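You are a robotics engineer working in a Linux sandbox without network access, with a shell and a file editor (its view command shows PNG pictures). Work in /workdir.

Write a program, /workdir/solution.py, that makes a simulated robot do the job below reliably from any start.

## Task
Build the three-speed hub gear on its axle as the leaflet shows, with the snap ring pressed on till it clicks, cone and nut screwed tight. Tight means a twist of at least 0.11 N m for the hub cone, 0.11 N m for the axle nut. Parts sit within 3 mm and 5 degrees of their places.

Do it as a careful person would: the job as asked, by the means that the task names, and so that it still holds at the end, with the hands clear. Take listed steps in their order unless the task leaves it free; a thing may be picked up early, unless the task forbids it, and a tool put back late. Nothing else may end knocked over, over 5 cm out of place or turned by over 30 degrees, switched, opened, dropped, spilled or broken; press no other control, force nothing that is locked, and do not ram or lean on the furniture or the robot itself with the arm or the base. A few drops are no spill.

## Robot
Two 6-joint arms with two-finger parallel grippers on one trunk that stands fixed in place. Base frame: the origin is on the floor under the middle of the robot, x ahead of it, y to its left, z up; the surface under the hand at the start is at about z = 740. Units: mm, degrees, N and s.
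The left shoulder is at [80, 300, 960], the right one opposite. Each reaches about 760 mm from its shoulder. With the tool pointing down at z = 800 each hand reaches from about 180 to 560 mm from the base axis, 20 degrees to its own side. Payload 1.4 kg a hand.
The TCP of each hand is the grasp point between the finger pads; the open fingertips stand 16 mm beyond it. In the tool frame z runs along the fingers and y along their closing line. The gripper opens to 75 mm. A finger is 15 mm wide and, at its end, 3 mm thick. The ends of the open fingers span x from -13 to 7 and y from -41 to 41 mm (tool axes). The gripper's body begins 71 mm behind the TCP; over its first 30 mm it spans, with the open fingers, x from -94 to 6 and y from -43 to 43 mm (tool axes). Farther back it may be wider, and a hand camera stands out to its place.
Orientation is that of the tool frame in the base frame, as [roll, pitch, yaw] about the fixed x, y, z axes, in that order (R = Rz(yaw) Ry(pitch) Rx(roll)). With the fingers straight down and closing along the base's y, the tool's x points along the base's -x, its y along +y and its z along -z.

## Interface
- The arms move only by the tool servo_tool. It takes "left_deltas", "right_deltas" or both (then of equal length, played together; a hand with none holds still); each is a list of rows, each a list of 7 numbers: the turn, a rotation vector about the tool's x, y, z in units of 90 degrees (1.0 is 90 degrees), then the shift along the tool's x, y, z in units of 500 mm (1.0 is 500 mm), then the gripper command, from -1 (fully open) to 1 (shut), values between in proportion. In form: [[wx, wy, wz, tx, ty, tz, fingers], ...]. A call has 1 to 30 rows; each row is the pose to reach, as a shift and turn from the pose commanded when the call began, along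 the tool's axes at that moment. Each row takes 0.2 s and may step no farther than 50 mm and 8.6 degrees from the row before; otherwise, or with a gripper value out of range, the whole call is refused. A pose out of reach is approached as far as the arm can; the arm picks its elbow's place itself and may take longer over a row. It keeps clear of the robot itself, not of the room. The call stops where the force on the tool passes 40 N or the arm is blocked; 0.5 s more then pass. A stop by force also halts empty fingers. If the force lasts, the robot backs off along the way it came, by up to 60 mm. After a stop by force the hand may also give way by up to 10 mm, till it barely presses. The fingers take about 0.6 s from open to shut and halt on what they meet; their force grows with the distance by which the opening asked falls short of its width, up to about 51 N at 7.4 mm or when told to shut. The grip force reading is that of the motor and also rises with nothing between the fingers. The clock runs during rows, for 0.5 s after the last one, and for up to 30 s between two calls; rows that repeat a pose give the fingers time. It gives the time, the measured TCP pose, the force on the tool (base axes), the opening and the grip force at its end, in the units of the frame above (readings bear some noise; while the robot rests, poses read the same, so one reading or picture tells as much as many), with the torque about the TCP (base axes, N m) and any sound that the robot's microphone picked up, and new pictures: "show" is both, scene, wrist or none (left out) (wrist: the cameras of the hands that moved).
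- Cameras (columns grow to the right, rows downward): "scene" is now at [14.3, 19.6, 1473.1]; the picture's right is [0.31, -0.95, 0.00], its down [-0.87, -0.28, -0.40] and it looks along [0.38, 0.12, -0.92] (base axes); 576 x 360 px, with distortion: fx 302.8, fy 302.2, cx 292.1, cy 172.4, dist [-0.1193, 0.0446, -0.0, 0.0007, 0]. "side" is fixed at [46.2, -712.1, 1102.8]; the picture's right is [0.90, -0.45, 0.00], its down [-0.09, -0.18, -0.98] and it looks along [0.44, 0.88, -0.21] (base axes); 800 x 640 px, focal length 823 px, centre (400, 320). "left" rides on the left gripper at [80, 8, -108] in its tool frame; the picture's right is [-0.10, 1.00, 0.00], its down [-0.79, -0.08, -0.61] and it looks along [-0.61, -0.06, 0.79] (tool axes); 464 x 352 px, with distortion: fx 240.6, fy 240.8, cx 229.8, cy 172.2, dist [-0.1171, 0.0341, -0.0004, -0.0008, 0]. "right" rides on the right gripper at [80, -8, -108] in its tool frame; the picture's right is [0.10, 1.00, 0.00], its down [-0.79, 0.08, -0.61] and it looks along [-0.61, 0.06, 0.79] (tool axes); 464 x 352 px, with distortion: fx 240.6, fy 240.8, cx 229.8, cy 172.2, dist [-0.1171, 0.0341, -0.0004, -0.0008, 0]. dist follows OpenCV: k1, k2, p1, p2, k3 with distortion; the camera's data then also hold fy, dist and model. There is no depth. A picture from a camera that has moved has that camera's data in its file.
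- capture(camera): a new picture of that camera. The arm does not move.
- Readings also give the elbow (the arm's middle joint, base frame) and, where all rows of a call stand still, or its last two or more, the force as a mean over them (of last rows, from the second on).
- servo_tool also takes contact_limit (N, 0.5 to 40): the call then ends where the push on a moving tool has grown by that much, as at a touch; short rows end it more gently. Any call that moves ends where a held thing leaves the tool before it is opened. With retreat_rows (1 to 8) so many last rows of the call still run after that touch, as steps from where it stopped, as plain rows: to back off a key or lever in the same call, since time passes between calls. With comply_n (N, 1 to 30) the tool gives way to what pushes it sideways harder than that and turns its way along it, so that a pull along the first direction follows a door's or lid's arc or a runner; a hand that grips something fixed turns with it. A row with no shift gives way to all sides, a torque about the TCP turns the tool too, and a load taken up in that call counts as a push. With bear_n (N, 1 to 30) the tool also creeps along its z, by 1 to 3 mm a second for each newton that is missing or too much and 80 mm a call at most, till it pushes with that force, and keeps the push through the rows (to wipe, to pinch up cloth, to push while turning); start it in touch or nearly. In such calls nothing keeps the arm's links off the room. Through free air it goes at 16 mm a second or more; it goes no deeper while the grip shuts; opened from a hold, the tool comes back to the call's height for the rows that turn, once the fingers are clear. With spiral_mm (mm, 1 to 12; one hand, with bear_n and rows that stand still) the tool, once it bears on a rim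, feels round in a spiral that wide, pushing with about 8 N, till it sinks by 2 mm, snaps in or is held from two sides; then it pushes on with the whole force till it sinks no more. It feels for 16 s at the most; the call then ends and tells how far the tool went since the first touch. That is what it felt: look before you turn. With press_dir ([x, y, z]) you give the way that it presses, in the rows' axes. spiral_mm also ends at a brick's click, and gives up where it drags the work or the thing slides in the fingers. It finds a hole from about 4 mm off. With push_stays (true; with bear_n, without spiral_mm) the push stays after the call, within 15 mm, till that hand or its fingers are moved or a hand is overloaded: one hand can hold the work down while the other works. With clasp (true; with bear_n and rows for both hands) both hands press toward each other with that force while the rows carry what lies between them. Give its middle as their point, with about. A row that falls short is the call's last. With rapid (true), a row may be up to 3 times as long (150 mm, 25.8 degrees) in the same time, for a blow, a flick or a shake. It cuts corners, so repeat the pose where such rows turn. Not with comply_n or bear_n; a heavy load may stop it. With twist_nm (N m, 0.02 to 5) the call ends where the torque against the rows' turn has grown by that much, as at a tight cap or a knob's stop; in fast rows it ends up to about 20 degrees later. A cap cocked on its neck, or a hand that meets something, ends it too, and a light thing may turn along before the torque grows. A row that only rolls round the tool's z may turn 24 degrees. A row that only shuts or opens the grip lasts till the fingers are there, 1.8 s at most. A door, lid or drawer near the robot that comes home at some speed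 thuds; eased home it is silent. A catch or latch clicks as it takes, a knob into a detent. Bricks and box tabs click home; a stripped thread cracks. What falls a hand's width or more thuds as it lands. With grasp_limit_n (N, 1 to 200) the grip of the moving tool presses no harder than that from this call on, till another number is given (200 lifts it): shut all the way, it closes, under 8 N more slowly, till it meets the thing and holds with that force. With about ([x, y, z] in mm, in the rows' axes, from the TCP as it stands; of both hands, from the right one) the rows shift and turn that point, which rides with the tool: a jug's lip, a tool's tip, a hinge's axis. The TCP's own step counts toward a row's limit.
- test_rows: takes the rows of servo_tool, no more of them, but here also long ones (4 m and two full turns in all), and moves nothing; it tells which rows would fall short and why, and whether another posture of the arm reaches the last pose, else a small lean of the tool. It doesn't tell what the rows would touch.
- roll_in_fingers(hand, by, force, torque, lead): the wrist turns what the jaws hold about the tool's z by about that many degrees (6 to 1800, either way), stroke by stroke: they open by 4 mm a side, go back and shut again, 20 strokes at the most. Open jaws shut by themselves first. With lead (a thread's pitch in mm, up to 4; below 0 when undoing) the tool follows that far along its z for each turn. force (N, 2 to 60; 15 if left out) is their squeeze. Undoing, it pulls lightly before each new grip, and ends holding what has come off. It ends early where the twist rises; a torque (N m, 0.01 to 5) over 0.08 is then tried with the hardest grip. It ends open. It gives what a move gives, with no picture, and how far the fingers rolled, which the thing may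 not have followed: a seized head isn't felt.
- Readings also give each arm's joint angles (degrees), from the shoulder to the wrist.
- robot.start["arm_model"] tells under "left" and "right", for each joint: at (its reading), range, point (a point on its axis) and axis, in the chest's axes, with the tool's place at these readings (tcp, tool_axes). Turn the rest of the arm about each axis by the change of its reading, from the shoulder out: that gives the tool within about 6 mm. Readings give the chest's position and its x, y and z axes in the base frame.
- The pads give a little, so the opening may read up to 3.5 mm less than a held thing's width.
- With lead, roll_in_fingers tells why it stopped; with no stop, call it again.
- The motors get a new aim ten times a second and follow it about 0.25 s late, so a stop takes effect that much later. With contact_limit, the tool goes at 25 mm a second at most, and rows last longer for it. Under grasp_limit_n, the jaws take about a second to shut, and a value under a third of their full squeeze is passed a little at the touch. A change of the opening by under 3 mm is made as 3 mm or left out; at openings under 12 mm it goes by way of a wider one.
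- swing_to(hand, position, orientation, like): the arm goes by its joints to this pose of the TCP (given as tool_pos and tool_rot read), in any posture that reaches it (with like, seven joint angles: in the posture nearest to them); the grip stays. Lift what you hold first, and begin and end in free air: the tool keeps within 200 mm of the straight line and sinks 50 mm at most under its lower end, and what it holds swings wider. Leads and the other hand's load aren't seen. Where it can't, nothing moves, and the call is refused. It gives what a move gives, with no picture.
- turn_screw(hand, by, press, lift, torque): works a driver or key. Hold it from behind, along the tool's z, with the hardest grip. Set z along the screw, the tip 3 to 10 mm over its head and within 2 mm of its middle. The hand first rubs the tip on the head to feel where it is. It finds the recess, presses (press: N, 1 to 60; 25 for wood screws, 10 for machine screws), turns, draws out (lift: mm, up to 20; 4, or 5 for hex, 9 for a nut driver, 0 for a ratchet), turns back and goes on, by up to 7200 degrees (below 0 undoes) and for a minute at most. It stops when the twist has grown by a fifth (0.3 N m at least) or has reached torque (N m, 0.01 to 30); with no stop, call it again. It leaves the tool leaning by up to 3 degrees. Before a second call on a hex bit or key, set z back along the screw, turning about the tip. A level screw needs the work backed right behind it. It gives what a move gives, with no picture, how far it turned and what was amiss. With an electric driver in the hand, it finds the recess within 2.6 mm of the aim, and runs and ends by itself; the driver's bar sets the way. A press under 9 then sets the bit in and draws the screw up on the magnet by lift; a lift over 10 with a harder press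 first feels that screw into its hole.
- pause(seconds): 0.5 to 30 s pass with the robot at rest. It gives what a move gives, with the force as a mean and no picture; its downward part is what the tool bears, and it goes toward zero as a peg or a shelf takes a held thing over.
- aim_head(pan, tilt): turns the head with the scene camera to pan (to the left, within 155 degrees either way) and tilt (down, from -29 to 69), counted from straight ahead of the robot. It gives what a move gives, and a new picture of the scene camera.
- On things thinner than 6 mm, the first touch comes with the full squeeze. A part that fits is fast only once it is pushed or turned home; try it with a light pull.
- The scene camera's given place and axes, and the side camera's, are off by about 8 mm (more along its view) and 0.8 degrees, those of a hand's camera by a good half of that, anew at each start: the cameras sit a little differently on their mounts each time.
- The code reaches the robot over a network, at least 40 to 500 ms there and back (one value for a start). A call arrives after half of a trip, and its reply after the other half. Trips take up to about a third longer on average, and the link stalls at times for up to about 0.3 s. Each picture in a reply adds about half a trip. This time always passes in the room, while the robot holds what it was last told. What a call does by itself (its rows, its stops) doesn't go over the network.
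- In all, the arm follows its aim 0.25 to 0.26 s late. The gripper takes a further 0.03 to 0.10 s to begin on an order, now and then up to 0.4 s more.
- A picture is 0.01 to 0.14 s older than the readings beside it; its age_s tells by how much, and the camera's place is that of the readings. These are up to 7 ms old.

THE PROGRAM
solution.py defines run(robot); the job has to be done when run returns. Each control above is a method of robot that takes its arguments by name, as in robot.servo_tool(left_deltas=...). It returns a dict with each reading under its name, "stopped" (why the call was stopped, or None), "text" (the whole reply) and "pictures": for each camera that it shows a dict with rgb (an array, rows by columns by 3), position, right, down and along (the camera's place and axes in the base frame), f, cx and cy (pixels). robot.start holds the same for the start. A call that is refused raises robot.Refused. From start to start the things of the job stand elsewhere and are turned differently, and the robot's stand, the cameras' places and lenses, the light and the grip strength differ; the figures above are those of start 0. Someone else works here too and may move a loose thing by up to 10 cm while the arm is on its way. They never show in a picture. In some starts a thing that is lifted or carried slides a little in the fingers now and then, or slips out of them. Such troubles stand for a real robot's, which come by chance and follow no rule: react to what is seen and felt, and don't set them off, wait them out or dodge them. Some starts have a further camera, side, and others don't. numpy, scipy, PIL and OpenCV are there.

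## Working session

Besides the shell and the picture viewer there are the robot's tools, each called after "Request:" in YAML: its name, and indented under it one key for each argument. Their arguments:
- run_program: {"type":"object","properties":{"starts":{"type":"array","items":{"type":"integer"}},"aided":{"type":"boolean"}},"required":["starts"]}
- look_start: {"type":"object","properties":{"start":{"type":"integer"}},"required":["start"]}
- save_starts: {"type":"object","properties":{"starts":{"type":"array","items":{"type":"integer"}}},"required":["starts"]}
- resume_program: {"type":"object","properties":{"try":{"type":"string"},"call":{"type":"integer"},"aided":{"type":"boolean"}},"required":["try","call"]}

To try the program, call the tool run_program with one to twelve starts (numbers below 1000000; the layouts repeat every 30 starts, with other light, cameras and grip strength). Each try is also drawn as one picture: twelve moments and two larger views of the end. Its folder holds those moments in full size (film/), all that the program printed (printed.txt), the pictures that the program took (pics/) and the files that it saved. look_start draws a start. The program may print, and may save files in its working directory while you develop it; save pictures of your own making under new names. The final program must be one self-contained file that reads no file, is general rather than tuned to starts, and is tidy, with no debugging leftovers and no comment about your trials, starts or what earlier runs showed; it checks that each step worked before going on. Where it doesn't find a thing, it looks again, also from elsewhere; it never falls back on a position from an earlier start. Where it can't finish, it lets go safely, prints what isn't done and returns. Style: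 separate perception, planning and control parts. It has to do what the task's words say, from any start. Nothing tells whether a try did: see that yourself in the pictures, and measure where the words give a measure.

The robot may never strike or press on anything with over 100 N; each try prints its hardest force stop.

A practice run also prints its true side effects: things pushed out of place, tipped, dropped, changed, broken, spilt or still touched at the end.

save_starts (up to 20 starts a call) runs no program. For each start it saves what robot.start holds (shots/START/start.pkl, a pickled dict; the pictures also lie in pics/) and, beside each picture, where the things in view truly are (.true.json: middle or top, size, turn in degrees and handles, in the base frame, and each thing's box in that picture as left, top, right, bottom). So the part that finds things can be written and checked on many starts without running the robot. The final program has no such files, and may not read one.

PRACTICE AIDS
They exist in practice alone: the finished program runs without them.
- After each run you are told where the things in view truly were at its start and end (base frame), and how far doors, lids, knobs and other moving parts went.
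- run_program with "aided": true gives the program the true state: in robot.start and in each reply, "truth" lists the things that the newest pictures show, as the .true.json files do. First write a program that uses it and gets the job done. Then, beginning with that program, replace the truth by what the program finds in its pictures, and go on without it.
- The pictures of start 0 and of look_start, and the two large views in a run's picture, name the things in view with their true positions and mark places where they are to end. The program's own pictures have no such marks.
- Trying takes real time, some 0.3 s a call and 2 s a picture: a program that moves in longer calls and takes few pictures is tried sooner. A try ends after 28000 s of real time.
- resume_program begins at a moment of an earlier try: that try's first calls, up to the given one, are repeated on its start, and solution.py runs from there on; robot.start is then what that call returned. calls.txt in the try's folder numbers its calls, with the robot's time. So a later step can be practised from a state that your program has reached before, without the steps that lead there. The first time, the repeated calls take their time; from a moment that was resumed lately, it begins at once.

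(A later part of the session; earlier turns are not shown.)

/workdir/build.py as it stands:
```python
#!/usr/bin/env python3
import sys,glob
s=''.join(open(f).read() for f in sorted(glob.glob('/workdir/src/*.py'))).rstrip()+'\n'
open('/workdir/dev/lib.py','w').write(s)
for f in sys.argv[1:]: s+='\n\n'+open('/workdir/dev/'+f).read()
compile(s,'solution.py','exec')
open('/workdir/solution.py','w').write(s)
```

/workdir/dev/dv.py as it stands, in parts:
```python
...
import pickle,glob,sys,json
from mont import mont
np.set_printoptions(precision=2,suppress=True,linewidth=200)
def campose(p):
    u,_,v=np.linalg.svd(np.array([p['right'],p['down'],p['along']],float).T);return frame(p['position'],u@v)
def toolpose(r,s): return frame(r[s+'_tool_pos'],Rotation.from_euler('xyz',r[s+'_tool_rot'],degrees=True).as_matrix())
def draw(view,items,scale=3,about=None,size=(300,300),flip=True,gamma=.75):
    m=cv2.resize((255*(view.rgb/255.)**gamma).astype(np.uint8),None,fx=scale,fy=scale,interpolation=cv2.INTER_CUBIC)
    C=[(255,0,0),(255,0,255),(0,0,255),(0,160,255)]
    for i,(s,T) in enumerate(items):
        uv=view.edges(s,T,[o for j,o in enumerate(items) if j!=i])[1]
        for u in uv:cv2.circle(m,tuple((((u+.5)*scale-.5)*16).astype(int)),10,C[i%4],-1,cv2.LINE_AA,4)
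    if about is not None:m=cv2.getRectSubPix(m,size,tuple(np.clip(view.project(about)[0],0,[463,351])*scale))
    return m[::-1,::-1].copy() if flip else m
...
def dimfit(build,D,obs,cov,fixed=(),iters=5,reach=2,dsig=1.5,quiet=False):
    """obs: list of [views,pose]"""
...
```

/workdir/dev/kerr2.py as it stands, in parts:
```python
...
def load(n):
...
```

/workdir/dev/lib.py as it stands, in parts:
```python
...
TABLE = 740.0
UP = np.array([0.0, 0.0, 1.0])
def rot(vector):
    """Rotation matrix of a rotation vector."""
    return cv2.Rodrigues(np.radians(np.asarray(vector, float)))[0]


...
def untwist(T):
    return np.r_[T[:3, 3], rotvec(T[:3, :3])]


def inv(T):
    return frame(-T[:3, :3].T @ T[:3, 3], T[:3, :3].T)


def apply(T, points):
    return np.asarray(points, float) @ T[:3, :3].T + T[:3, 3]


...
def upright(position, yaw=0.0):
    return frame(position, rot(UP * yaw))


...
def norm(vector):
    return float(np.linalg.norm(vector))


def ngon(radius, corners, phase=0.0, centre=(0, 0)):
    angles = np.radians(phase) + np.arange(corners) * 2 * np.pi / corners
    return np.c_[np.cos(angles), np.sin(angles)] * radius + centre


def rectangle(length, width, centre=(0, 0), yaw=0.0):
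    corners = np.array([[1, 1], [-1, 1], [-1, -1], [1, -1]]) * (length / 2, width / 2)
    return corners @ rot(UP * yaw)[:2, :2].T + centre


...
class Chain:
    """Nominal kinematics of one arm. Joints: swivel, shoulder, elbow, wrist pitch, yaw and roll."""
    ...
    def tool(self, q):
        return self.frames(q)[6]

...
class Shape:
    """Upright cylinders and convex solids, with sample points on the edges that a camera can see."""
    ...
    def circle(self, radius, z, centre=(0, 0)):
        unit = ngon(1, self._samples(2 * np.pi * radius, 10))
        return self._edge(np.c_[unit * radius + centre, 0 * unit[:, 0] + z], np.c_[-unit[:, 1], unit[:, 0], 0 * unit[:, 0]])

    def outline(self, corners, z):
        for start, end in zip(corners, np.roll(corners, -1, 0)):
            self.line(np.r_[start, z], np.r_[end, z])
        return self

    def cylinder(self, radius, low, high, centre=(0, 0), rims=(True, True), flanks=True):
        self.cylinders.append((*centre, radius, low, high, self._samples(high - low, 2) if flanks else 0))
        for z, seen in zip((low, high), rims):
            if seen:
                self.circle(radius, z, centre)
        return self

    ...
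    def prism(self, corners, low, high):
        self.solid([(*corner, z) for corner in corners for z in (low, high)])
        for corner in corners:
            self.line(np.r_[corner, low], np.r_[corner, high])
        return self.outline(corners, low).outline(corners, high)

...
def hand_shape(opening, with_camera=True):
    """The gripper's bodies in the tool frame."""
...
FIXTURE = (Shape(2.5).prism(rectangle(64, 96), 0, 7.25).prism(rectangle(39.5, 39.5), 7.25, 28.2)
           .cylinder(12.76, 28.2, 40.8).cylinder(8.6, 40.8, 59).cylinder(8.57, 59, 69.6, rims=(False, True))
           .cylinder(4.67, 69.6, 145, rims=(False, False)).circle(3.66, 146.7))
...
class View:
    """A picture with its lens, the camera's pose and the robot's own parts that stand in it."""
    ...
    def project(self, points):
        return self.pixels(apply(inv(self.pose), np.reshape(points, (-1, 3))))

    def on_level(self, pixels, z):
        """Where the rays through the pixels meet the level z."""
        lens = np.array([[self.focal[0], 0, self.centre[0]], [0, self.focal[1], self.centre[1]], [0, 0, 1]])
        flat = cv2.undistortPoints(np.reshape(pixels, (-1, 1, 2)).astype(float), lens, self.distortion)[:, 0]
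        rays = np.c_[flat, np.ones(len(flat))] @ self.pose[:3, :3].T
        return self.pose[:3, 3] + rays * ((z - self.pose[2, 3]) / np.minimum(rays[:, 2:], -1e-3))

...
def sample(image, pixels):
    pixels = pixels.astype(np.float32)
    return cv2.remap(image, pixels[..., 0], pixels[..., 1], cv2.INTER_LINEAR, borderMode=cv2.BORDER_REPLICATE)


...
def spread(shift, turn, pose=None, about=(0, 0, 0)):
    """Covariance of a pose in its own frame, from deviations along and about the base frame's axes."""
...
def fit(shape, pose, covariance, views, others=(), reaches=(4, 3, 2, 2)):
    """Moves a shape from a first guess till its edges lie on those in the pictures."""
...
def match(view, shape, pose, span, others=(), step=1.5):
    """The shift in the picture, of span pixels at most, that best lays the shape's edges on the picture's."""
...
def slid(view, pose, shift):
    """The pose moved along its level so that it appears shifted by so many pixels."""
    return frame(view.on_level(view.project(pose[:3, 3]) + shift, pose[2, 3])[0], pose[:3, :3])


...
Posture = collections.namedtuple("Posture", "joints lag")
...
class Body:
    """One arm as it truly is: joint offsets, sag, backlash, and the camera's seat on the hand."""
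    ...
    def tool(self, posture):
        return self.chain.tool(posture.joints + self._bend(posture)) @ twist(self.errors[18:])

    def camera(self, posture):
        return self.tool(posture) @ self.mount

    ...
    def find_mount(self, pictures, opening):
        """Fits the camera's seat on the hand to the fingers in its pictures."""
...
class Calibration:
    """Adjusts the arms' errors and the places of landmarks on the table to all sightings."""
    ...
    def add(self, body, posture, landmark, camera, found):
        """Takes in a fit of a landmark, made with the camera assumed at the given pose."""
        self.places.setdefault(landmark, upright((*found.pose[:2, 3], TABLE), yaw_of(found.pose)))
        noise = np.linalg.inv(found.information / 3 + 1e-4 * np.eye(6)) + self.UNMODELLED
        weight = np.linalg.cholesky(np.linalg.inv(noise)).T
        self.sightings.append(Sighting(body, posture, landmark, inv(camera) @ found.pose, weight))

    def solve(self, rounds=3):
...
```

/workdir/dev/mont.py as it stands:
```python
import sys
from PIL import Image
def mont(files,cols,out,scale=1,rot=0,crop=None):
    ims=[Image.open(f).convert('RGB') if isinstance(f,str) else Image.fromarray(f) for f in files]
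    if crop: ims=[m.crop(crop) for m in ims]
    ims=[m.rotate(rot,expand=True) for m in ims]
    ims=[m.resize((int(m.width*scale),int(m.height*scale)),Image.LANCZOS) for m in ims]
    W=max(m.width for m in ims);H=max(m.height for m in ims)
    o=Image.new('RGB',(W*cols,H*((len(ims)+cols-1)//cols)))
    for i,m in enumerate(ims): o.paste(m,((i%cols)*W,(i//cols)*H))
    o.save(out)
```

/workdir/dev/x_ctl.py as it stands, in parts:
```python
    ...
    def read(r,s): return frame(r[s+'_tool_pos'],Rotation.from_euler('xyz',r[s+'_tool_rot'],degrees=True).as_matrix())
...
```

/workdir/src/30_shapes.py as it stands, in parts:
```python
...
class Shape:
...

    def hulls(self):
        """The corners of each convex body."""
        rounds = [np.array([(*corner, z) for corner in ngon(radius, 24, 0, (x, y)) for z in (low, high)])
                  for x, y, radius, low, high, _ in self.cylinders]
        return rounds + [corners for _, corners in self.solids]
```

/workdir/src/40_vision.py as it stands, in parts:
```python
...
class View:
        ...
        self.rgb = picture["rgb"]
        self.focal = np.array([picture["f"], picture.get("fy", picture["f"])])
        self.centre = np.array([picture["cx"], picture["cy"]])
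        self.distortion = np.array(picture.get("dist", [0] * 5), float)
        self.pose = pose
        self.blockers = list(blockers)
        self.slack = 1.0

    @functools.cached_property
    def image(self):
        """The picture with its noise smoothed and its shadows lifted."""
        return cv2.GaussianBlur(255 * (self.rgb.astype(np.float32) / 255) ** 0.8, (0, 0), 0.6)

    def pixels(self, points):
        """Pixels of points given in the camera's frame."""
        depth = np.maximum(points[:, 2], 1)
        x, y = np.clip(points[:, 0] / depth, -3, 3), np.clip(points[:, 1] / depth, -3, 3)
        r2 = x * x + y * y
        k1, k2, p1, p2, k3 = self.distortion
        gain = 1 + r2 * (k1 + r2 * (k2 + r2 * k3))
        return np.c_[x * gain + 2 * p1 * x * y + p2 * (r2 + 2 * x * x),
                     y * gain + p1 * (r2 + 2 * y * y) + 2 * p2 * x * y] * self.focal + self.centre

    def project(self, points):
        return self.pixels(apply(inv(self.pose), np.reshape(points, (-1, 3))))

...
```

View /workdir/pics/a.png

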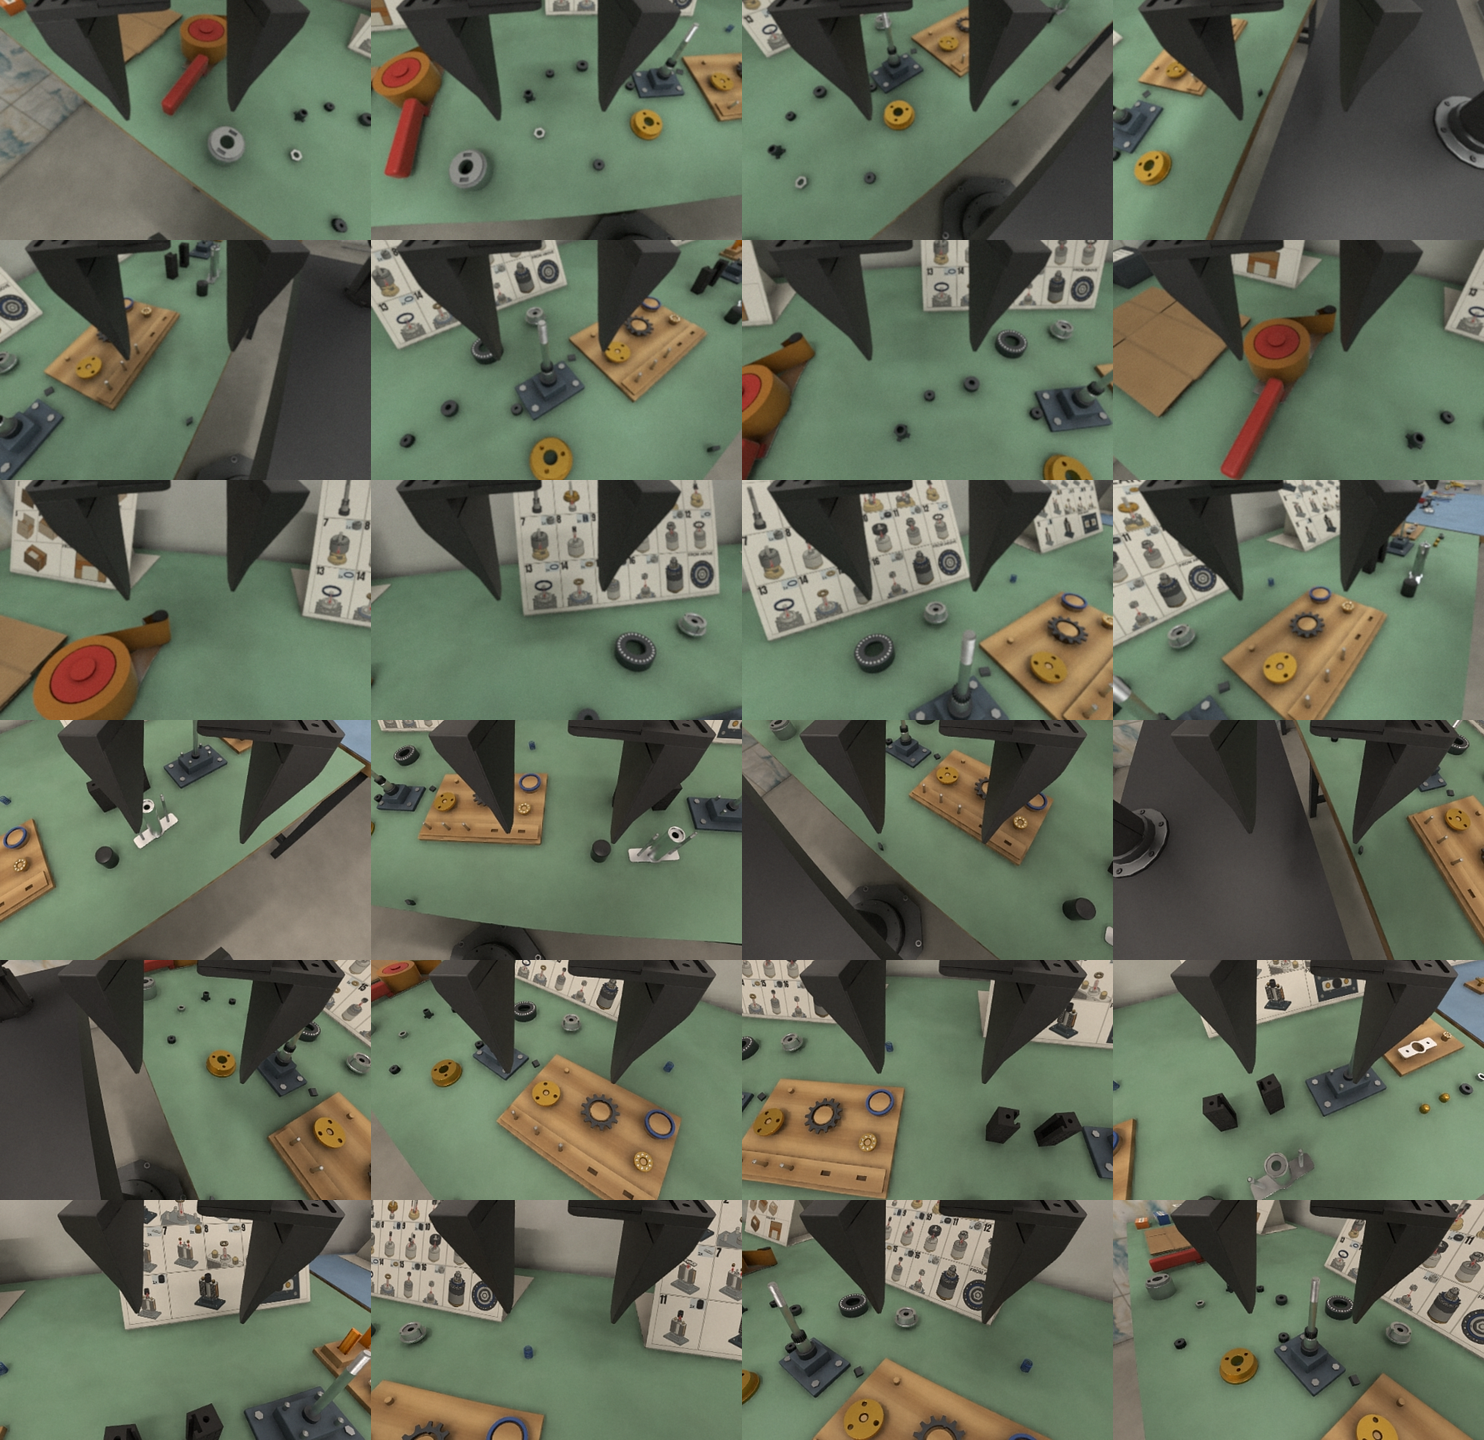

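```bash
cd /workdir/dev; cat > dims.py <<'E'
from dv import *
def cage(g):
    s=Shape().cylinder(g.R,0,g.f).cylinder(g.r,g.f,g.H).circle(g.b,g.H)
    for c in ngon(g.p,3):s.circle(g.h,g.H,c)
    return s
def plate(g):
    s=Shape().cylinder(g.R,0,g.H).circle(g.b,g.H)
    for c in ngon(g.p,3):s.circle(g.h,g.H,c)
    return s
def tube(g): return Shape(1).cylinder(g.R,0,g.H).circle(g.b,g.H)
def clutch(g):
    s=Shape(1).cylinder(g.r,0,g.H).circle(g.b,g.H)
    for yaw in(0,90):s.prism(rectangle(2*g.R,g.w,yaw=yaw),0,g.d)
    return s
def gear(g):
    s=Shape().cylinder(g.R,0,g.f).cylinder(g.r,g.f,g.H).circle(g.b,g.H)
    for c in ngon(g.p,2):s.outline(rectangle(g.w,g.l,c),g.H)
    return s
def driver(g): return Shape().cylinder(g.a,0,g.f0).cylinder(g.R,g.f0,g.f1).cylinder(g.r,g.f1,g.H).circle(g.c,g.H)
def nut(g): return Shape(1).prism(ngon(g.R,6),0,g.H).circle(g.b,g.H)
def pawl(g): return Shape(1).prism(rectangle(g.w,g.l),0,g.H)
def pin(g): return Shape(1).cylinder(g.R,0,g.f,rims=(0,0)).circle(g.r,g.H)
def teeth(g):
    P=[]
    for k in range(14):
        P+=[rot(UP*(360/14*k+g.ph))[:2,:2]@p for p in((g.r,-g.w0),(g.R,-g.w1),(g.R,g.w1),(g.r,g.w0))]
    return np.array(P)
def sprocket(g):
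    s=Shape(1.2).cylinder(g.r-.5,0,g.H,rims=(0,0),flanks=False).outline(teeth(g),g.H).circle(g.b,g.H)
    return s
K=dict(cage=(cage,dict(R=28,f=4,r=24,H=18,b=9.3,p=15.7,h=2.9),0,120,('R','H')),
 plate=(plate,dict(R=22,H=5,b=5.4,p=15.7,h=2.9),20,120,('R','H')),
 pinion=(tube,dict(R=7.3,H=10,b=2.8),0,0,('H',)),
 clutch=(clutch,dict(r=8,H=19,b=5.3,R=12,w=5,d=4),0,90,('H',)),
 gear=(gear,dict(R=28,f=36,r=24,H=40,b=11,p=17,w=6,l=13),0,180,('R','H')),
 ballring=(tube,dict(R=29,H=20,b=16),0,0,('R','H')),
 driver=(driver,dict(a=15,f0=10,R=21.5,f1=13,r=17,H=28,c=13),0,0,('R','H')),
 cone=(tube,dict(R=11,H=13,b=4.7),0,0,()),
 nut=(nut,dict(R=9.5,H=9,b=4.7),0,60,()),
 race=(tube,dict(R=12,H=4,b=5.4),20,0,('H',)),
 snap=(tube,dict(R=22,H=4,b=17.5),20,0,('H',)),
 sprocket=(sprocket,dict(R=28.6,r=23,w0=3,w1=1.6,H=5,b=17.5,ph=0),20,360/14,('R','H','ph')))
if __name__=='__main__':
  ims=[]
  for k,(b,D,z,per,fixed) in K.items():
    obs=[];sh=b(type('d',(),D))
    for f in sorted(glob.glob(f'../runs/005_start4/v_{k}_*.pkl')):
        P,pic,j=pickle.load(open(f,'rb'));v=View(pic,campose(pic));best=None
        for yaw in (np.arange(0,per,min(10,per/4)) if per else [0]):
            T=upright((P[0],P[1],740+z),yaw);s,m=match(v,sh,T,36);T=slid(v,T,s)
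            if best is None or m>best[0]:best=(m,T)
        F=fit(sh,best[1],spread(8,(3,3,10)),[v],(),(6,5,4,3,3,2))
        obs.append([[v],F.pose])
    print(k,end=' ');D,obs,sh=dimfit(b,D,obs,spread((8,8,.3 if len(fixed)<2 else 8),(2,2,5)),fixed,8,2.5)
    for o in obs:ims.append(draw(o[0][0],[(sh,o[1])],3,apply(o[1],[0,0,D['H']/2]),(280,280)))
  mont(ims,6,'../pics/a.png')
E
python3 dims.py
```

```text
cage Traceback (most recent call last):
  File "/workdir/dev/dims.py", line 54, in <module>
    print(k,end=' ');D,obs,sh=dimfit(b,D,obs,spread((8,8,.3 if len(fixed)<2 else 8),(2,2,5)),fixed,8,2.5)
                              ~~~~~~^^^^^^^^^^^^^^^^^^^^^^^^^^^^^^^^^^^^^^^^^^^^^^^^^^^^^^^^^^^^^^^^^^^^^
  File "/workdir/dev/dv.py", line 40, in dimfit
    idx=[np.flatnonzero((allp==p).all(1))[0] for p in P]
         ~~~~~~~~~~~~~~~~~~~~~~~~~~~~~~~~^^^
IndexError: index 0 is out of bounds for axis 0 with size 0
```

View /workdir/pics/a.png

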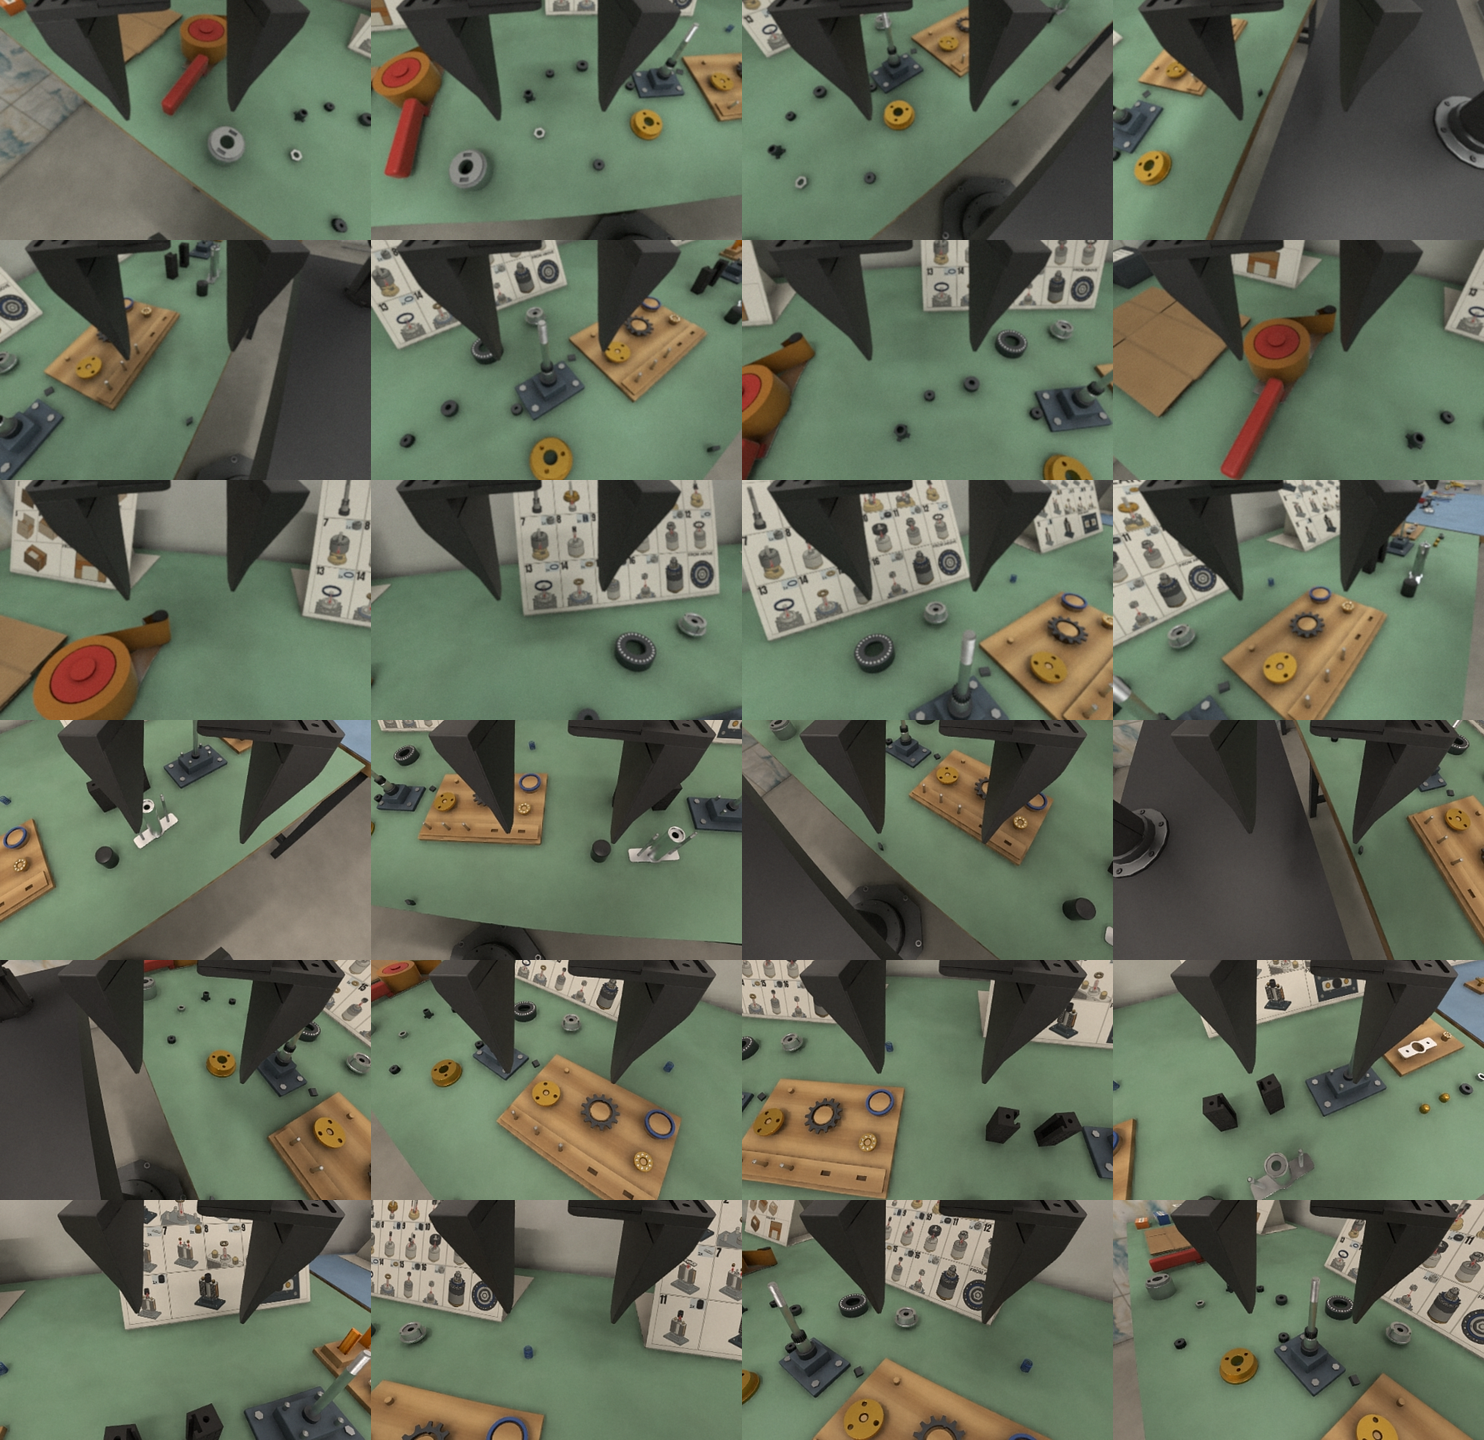

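```bash
cd /workdir/dev; sed -i 's/idx=\[np.flatnonzero((allp==p).all(1))\[0\] for p in P\]/idx=cKDTree(allp).query(P)[1]/; s/^from mont import mont/from mont import mont\nfrom scipy.spatial import cKDTree/' dv.py; rm ../pics/a.png; python3 dims.py
```

```text
cage rms 0.21 score 0.89 dict(R=28.00,f=5.03,r=23.60,H=18.00,b=9.10,p=16.06,h=2.66)
plate rms 0.35 score 0.65 dict(R=22.00,H=5.00,b=5.31,p=16.13,h=2.97)
pinion rms 0.39 score 0.74 dict(R=7.38,H=10.00,b=2.15)
clutch rms 0.38 score 0.73 dict(r=7.96,H=19.00,b=5.03,R=12.06,w=6.19,d=3.72)
gear rms 0.22 score 0.91 dict(R=28.00,f=33.69,r=24.02,H=40.00,b=10.92,p=17.69,w=6.15,l=13.22)
ballring rms 0.5 score 0.53 dict(R=29.00,H=20.00,b=15.89)
driver rms 0.24 score 0.79 dict(a=14.28,f0=13.68,R=21.50,f1=13.68,r=17.64,H=28.00,c=12.70)
cone rms 0.38 score 0.71 dict(R=11.26,H=12.37,b=4.38)
nut rms 0.27 score 0.78 dict(R=9.59,H=8.79,b=4.88)
race rms 0.43 score 0.63 dict(R=11.99,H=4.00,b=5.52)
snap rms 0.51 score 0.42 dict(R=21.95,H=4.00,b=17.82)
sprocket rms 0.51 score 0.26 dict(R=28.60,r=22.50,w0=3.01,w1=0.62,H=5.00,b=17.44,ph=0.00)
```

View /workdir/pics/a.png

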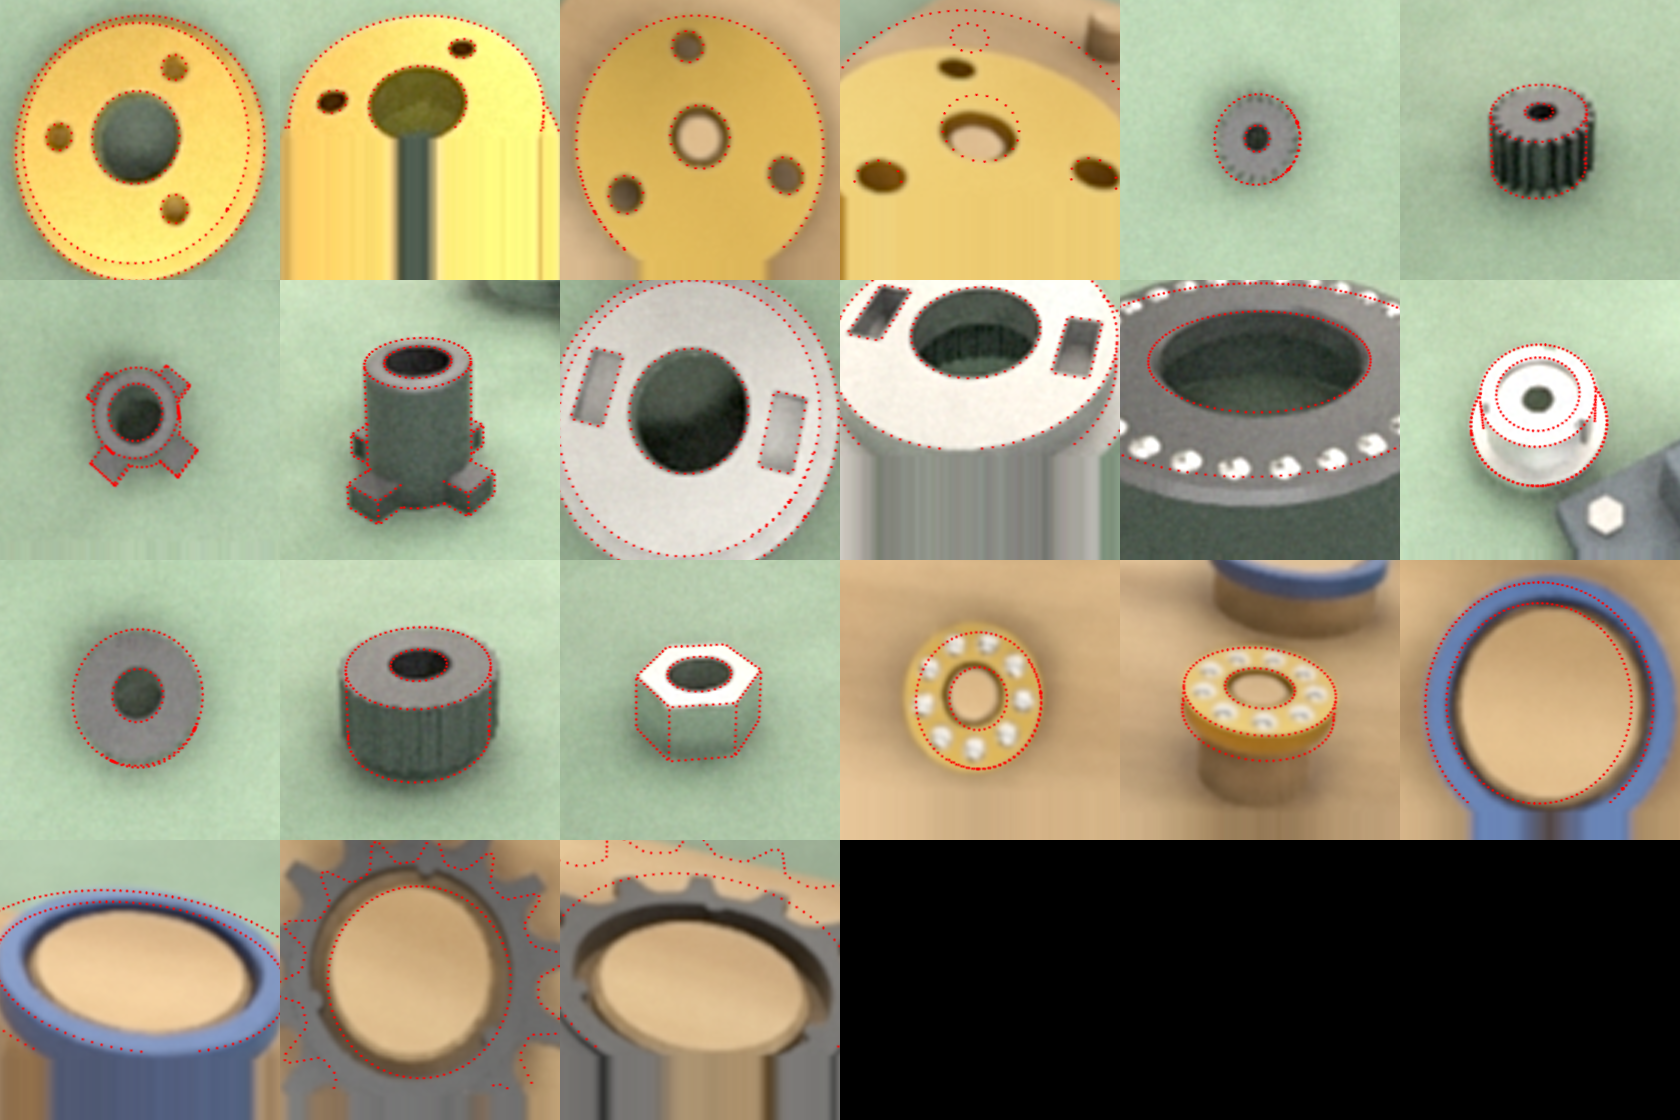

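```bash
cd /workdir
cat > src/42_colour.py <<'E'
def tints(rgb):
    """Log ratios of red and of blue to green, and the log of green."""
    logs = np.log(cv2.GaussianBlur(rgb.astype(np.float32), (0, 0), 0.8) + 8)
    return np.dstack([logs[..., 0] - logs[..., 1], logs[..., 2] - logs[..., 1], logs[..., 1]])


def contrast_to_bench(rgb):
    """The tints of a picture less those of the green bench round about."""
    tint = tints(rgb)
    green = (tint[..., 0] < -0.13) & (tint[..., 1] < -0.08) & (tint[..., 2] > 3.9)
    if green.sum() < 500:
        return tint - (-0.3, -0.25, 4.9)
    usual = np.median(tint[green], axis=0)
    plain = (np.abs(tint - usual) < (0.09, 0.09, 0.6)).all(2).astype(np.float32)[..., None]
    small = cv2.resize(np.dstack([tint * plain, plain]), None, fx=0.125, fy=0.125, interpolation=cv2.INTER_AREA)
    small = cv2.GaussianBlur(small, (0, 0), 2.5) + np.r_[usual, 1].astype(np.float32) * 0.002
    return tint - cv2.resize(small[..., :3] / small[..., 3:], rgb.shape[1::-1])


def stands_out(contrast):
    """How surely (0 to 1) each pixel shows something other than the bench."""
    hue = np.hypot(contrast[..., 0], contrast[..., 1])
    return np.clip(np.maximum(hue / 0.26, np.abs(contrast[..., 2] + 0.1) / 0.8), 0, 1)


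def silhouette(view, things, grow=0):
    """Mask of the pixels that the shapes cover."""
    mask = np.zeros(view.rgb.shape[:2], np.uint8)
    for shape, pose in things:
        for corners in shape.hulls:
            seen = apply(inv(view.pose) @ pose, corners)
            seen = seen[(seen[:, 2] > 5) & (np.abs(seen[:, :2]).max(1) < 2.5 * seen[:, 2])]
            if len(seen) > 2:
                cv2.fillConvexPoly(mask, cv2.convexHull((view.pixels(seen) * 16).round().astype(np.int32)), 1, shift=4)
    return cv2.dilate(mask, np.ones((2 * grow + 1,) * 2, np.uint8)) > 0


def blobs(mask, least):
    """The pixels of each patch of a mask."""
    count, labels, stats, _ = cv2.connectedComponentsWithStats(mask.astype(np.uint8))
    for label in range(1, count):
        left, top, width, height, area = stats[label]
        if area >= least:
            yield np.argwhere(labels[top:top + height, left:left + width] == label)[:, ::-1] + (left, top)


E
python3 - <<'E'
s=open('/workdir/src/30_shapes.py').read()
s=s.replace('''    def hulls(self):''','''    @functools.cached_property
    def hulls(self):''')
open('/workdir/src/30_shapes.py','w').write(s)
s=open('/workdir/src/40_vision.py').read()
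s=s.replace('''    def pixels(self, points):''','''    @functools.cached_property
    def contrast(self):
        return contrast_to_bench(self.rgb)

    @functools.cached_property
    def clear(self):
        """The pixels that no part of the robot covers."""
        return ~silhouette(self, self.blockers, 3)

    def pixels(self, points):''')
open('/workdir/src/40_vision.py','w').write(s)
E
./build.py; cd dev; cat >> dv.py <<'E'
def offline(f):
    st,L=pickle.load(open(f,'rb'));B={}
    for s in('left','right'):
        B[s]=Body(Chain(st['arm_model'][s],np.array(st['chest position'])),inv(toolpose(st,s))@campose(st['pictures'][s]));m=B[s].mount
        sc=B[s].find_mount([l[4] for l in L if l[1]==s and l[0]=='sweep'][:12:2],75);print(s,'mount',round(sc,2),untwist(inv(m)@B[s].mount))
    def mk():
        V=[]
        for tag,s,po,r,pic in L:
            po=Posture(*po);v=View(pic,B[s].camera(po),[(hand_shape(round(r[s+'_opening']),False),B[s].tool(po))]);v.body,v.posture,v.tag=B[s],po,tag;V.append(v)
        return V
    return st,B,mk
E
python3 - <<'E'
from dv import *
import time
st,B,mk=offline('../runs/013_start0/log.pkl');V=mk();ims=[];t=time.time()
for v in V[1::4]:
    m=np.repeat((stands_out(v.contrast)*255).astype(np.uint8)[...,None],3,2);m[~v.clear]=m[~v.clear]//2+np.uint8([100,0,0]);ims.append(m)
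print(time.time()-t)
mont(ims,3,'../pics/a.png',1,180)
E
```

```text
left mount 0.7 [-5.39 -7.63  2.73 -0.3  -0.05  0.06]
right mount 0.71 [ 1.07 -3.87  2.13  0.07  0.17 -0.77]
0.08688616752624512
```

View /workdir/pics/a.png

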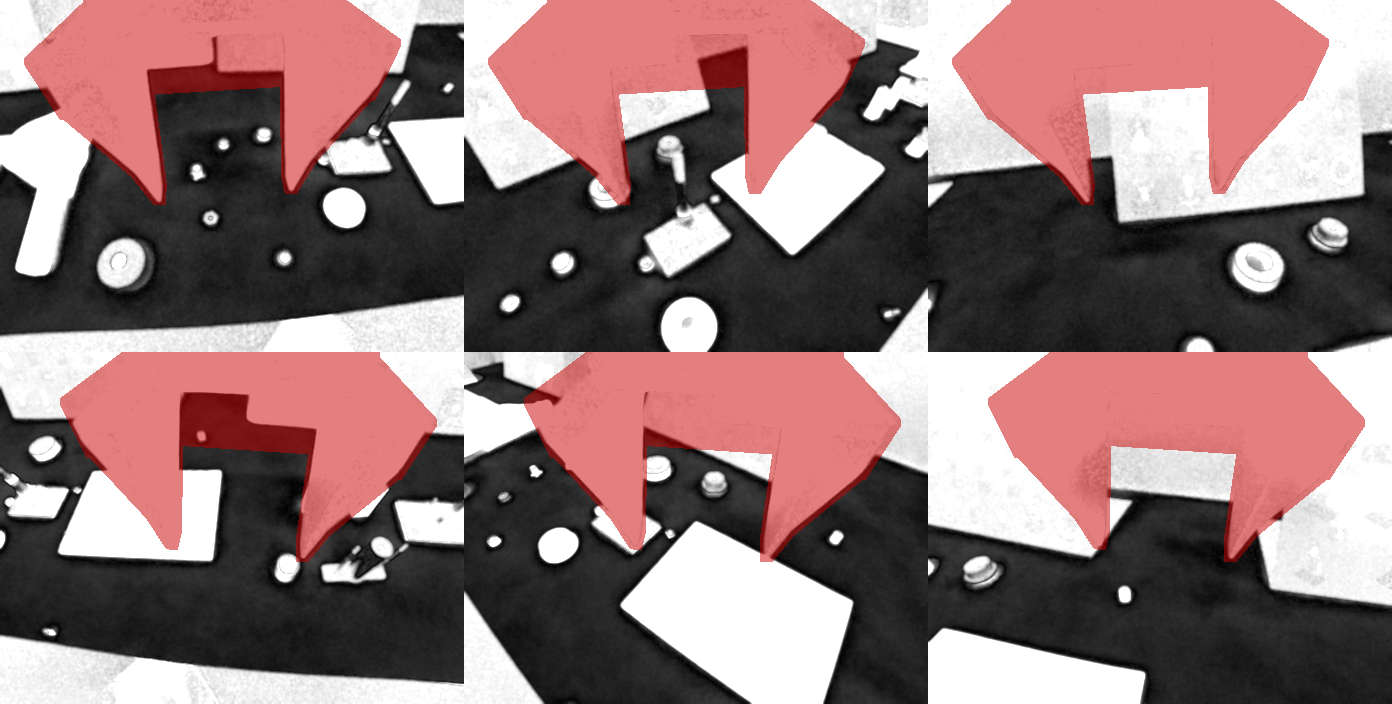

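```bash
cd /workdir; cat > src/47_finding.py <<'E'
# ---------------------------------------------------------------------------
# Perception: finding things on the bench
# ---------------------------------------------------------------------------

def patches(view, mask, z, least=6):
    """Middle, length, width and heading of each patch of a mask, laid on the level z."""
    for pixels in blobs(mask & view.clear, least):
        hull = cv2.convexHull(pixels.astype(np.int32))[:, 0]
        middle, (length, width), yaw = cv2.minAreaRect(view.on_level(hull, z)[:, :2].astype(np.float32))
        yield (np.r_[middle, TABLE], length, width, yaw) if length > width else (np.r_[middle, TABLE], width, length, yaw + 90)


def sight(view, shape, pose, doubt, others=()):
    """Fits a large shape to one view whose camera may be off by doubt millimetres at the shape."""
    distance = norm(pose[:3, 3] - view.pose[:3, 3])
    if doubt > 2:
        pose = slid(view, pose, match(view, shape, pose, doubt * view.focal[0] / distance, others)[0])
    view.slack = 0.01
    reaches = (6, 5, 4, 3, 2, 2) if doubt > 2 else (3, 2, 2)
    return fit(shape, pose, spread(doubt, doubt / 4), [view], others, reaches)


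def is_steel_blue(contrast):
    return (contrast[..., 1] > 0.28) & (contrast[..., 1] > contrast[..., 0] + 0.08) & (contrast[..., 2] < -0.2)


def is_wood(contrast):
    return (contrast[..., 0] > 0.42) & (contrast[..., 1] < 0.1)


def landmark_candidates(views, shape, colour, size, turns):
    """Fits of a shape, with their views, to the patches that have its colour and about its size; the best first."""
    found = []
    for view in views:
        for middle, length, width, yaw in patches(view, colour(view.contrast), TABLE + 7, 300):
            if 0.75 < length / size[0] < 1.5 and 0.7 < width / size[1] < 1.8:
                guesses = [upright(middle, yaw + 90 + turn) for turn in turns]
                guess = max(guesses, key=lambda pose: match(view, shape, pose, 12, step=3)[1])
                found.append((sight(view, shape, guess, 12), view))
    return sorted(found, key=lambda pair: -pair[0].score * min(1, pair[0].samples / 150))


E
./build.py; cd dev; cat > t1.py <<'E'
from dv import *
import time
st,B,mk=offline('../runs/013_start0/log.pkl');V=mk();t=time.time()
C=landmark_candidates(V,FIXTURE,is_steel_blue,(96,64),range(0,180,10));print(time.time()-t)
for f,v in C:print(V.index(v),round(f.score,2),round(f.samples),untwist(f.pose))
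cal=Calibration(list(B.values()));f,v=C[0];cal.add(v.body,v.posture,'fix',v.pose,f);cal.solve()
done={V.index(v)}
for doubt in(30,30,10,3):
  for i,v in enumerate(V):
    if i in done:continue
    v.pose=v.body.camera(v.posture);v.blockers=[(v.blockers[0][0],v.body.tool(v.posture))]
    f=sight(v,FIXTURE,cal.places['fix'],doubt)
    if f.score>.5 and f.samples>80:print(doubt,i,round(f.score,2),round(f.samples),untwist(inv(cal.places['fix'])@f.pose));cal.add(v.body,v.posture,'fix',v.pose,f);cal.solve();done.add(i)
print(time.time()-t,untwist(cal.places['fix']))
for b in B.values():print(b.errors)
for s in cal.sightings:print(untwist(inv(cal.places['fix'])@s.body.camera(s.posture)@s.seen))
V=mk();T=upright((430,-130,740),2);ims=[]
X,Y=np.meshgrid(np.arange(100,-100,-.4),np.arange(160,-160,-.4),indexing='ij')
for i,z in((11,10),(17,10),(11,22),(17,22)):
    P=apply(T,np.c_[X.ravel(),Y.ravel(),0*X.ravel()+z]);m=sample(V[i].rgb,V[i].project(P).reshape(*X.shape,2)).copy()
    for k in range(0,800,50):m[:,k]=255;m[min(k,499)]=255
    ims.append(m)
mont(ims,2,'../pics/a.png')
E
rm ../pics/a.png; python3 t1.py
```

```text
left mount 0.7 [-5.39 -7.63  2.73 -0.3  -0.05  0.06]
right mount 0.71 [ 1.07 -3.87  2.13  0.07  0.17 -0.77]
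0.25388383865356445Traceback (most recent call last):
  File "/workdir/dev/t1.py", line 6, in <module>
    cal=Calibration(list(B.values()));f,v=C[0];cal.add(v.body,v.posture,'fix',v.pose,f);cal.solve()
                                          ~^^^
IndexError: list index out of range
```

View /workdir/pics/a.png

```text
The path /workdir/pics/a.png does not exist. Please provide a valid path.
```

```bash
cd /workdir/dev; python3 - <<'E'
from dv import *
st,B,mk=offline('../runs/013_start0/log.pkl');V=mk()
for i,(u,w) in((5,(464-225,352-235)),(6,(60,135)),(23,(215,160))):
    v=V[i];c=v.contrast[w-25:w+25,u-30:u+30].reshape(-1,3);c=c[c[:,2]<-.4];print(np.percentile(c,[10,50,90],axis=0).ravel())
    print([np.r_[a[:2],b,c,d].round() for a,b,c,d in patches(v,is_steel_blue(v.contrast),747,100)])
E
```

```text
left mount 0.7 [-5.39 -7.63  2.73 -0.3  -0.05  0.06]
right mount 0.71 [ 1.07 -3.87  2.13  0.07  0.17 -0.77]
[ 0.06  0.18 -0.77  0.09  0.25 -0.53  0.12  0.27 -0.43]
[]
[ 0.04  0.11 -0.78  0.07  0.2  -0.57  0.12  0.25 -0.43]
[]
[-0.02  0.02 -1.11  0.08  0.1  -0.75  0.19  0.18 -0.47]
[array([777., -70., 107.,  30.,  10.]), array([ 416., 1205.,  250.,   55.,   86.])]
```

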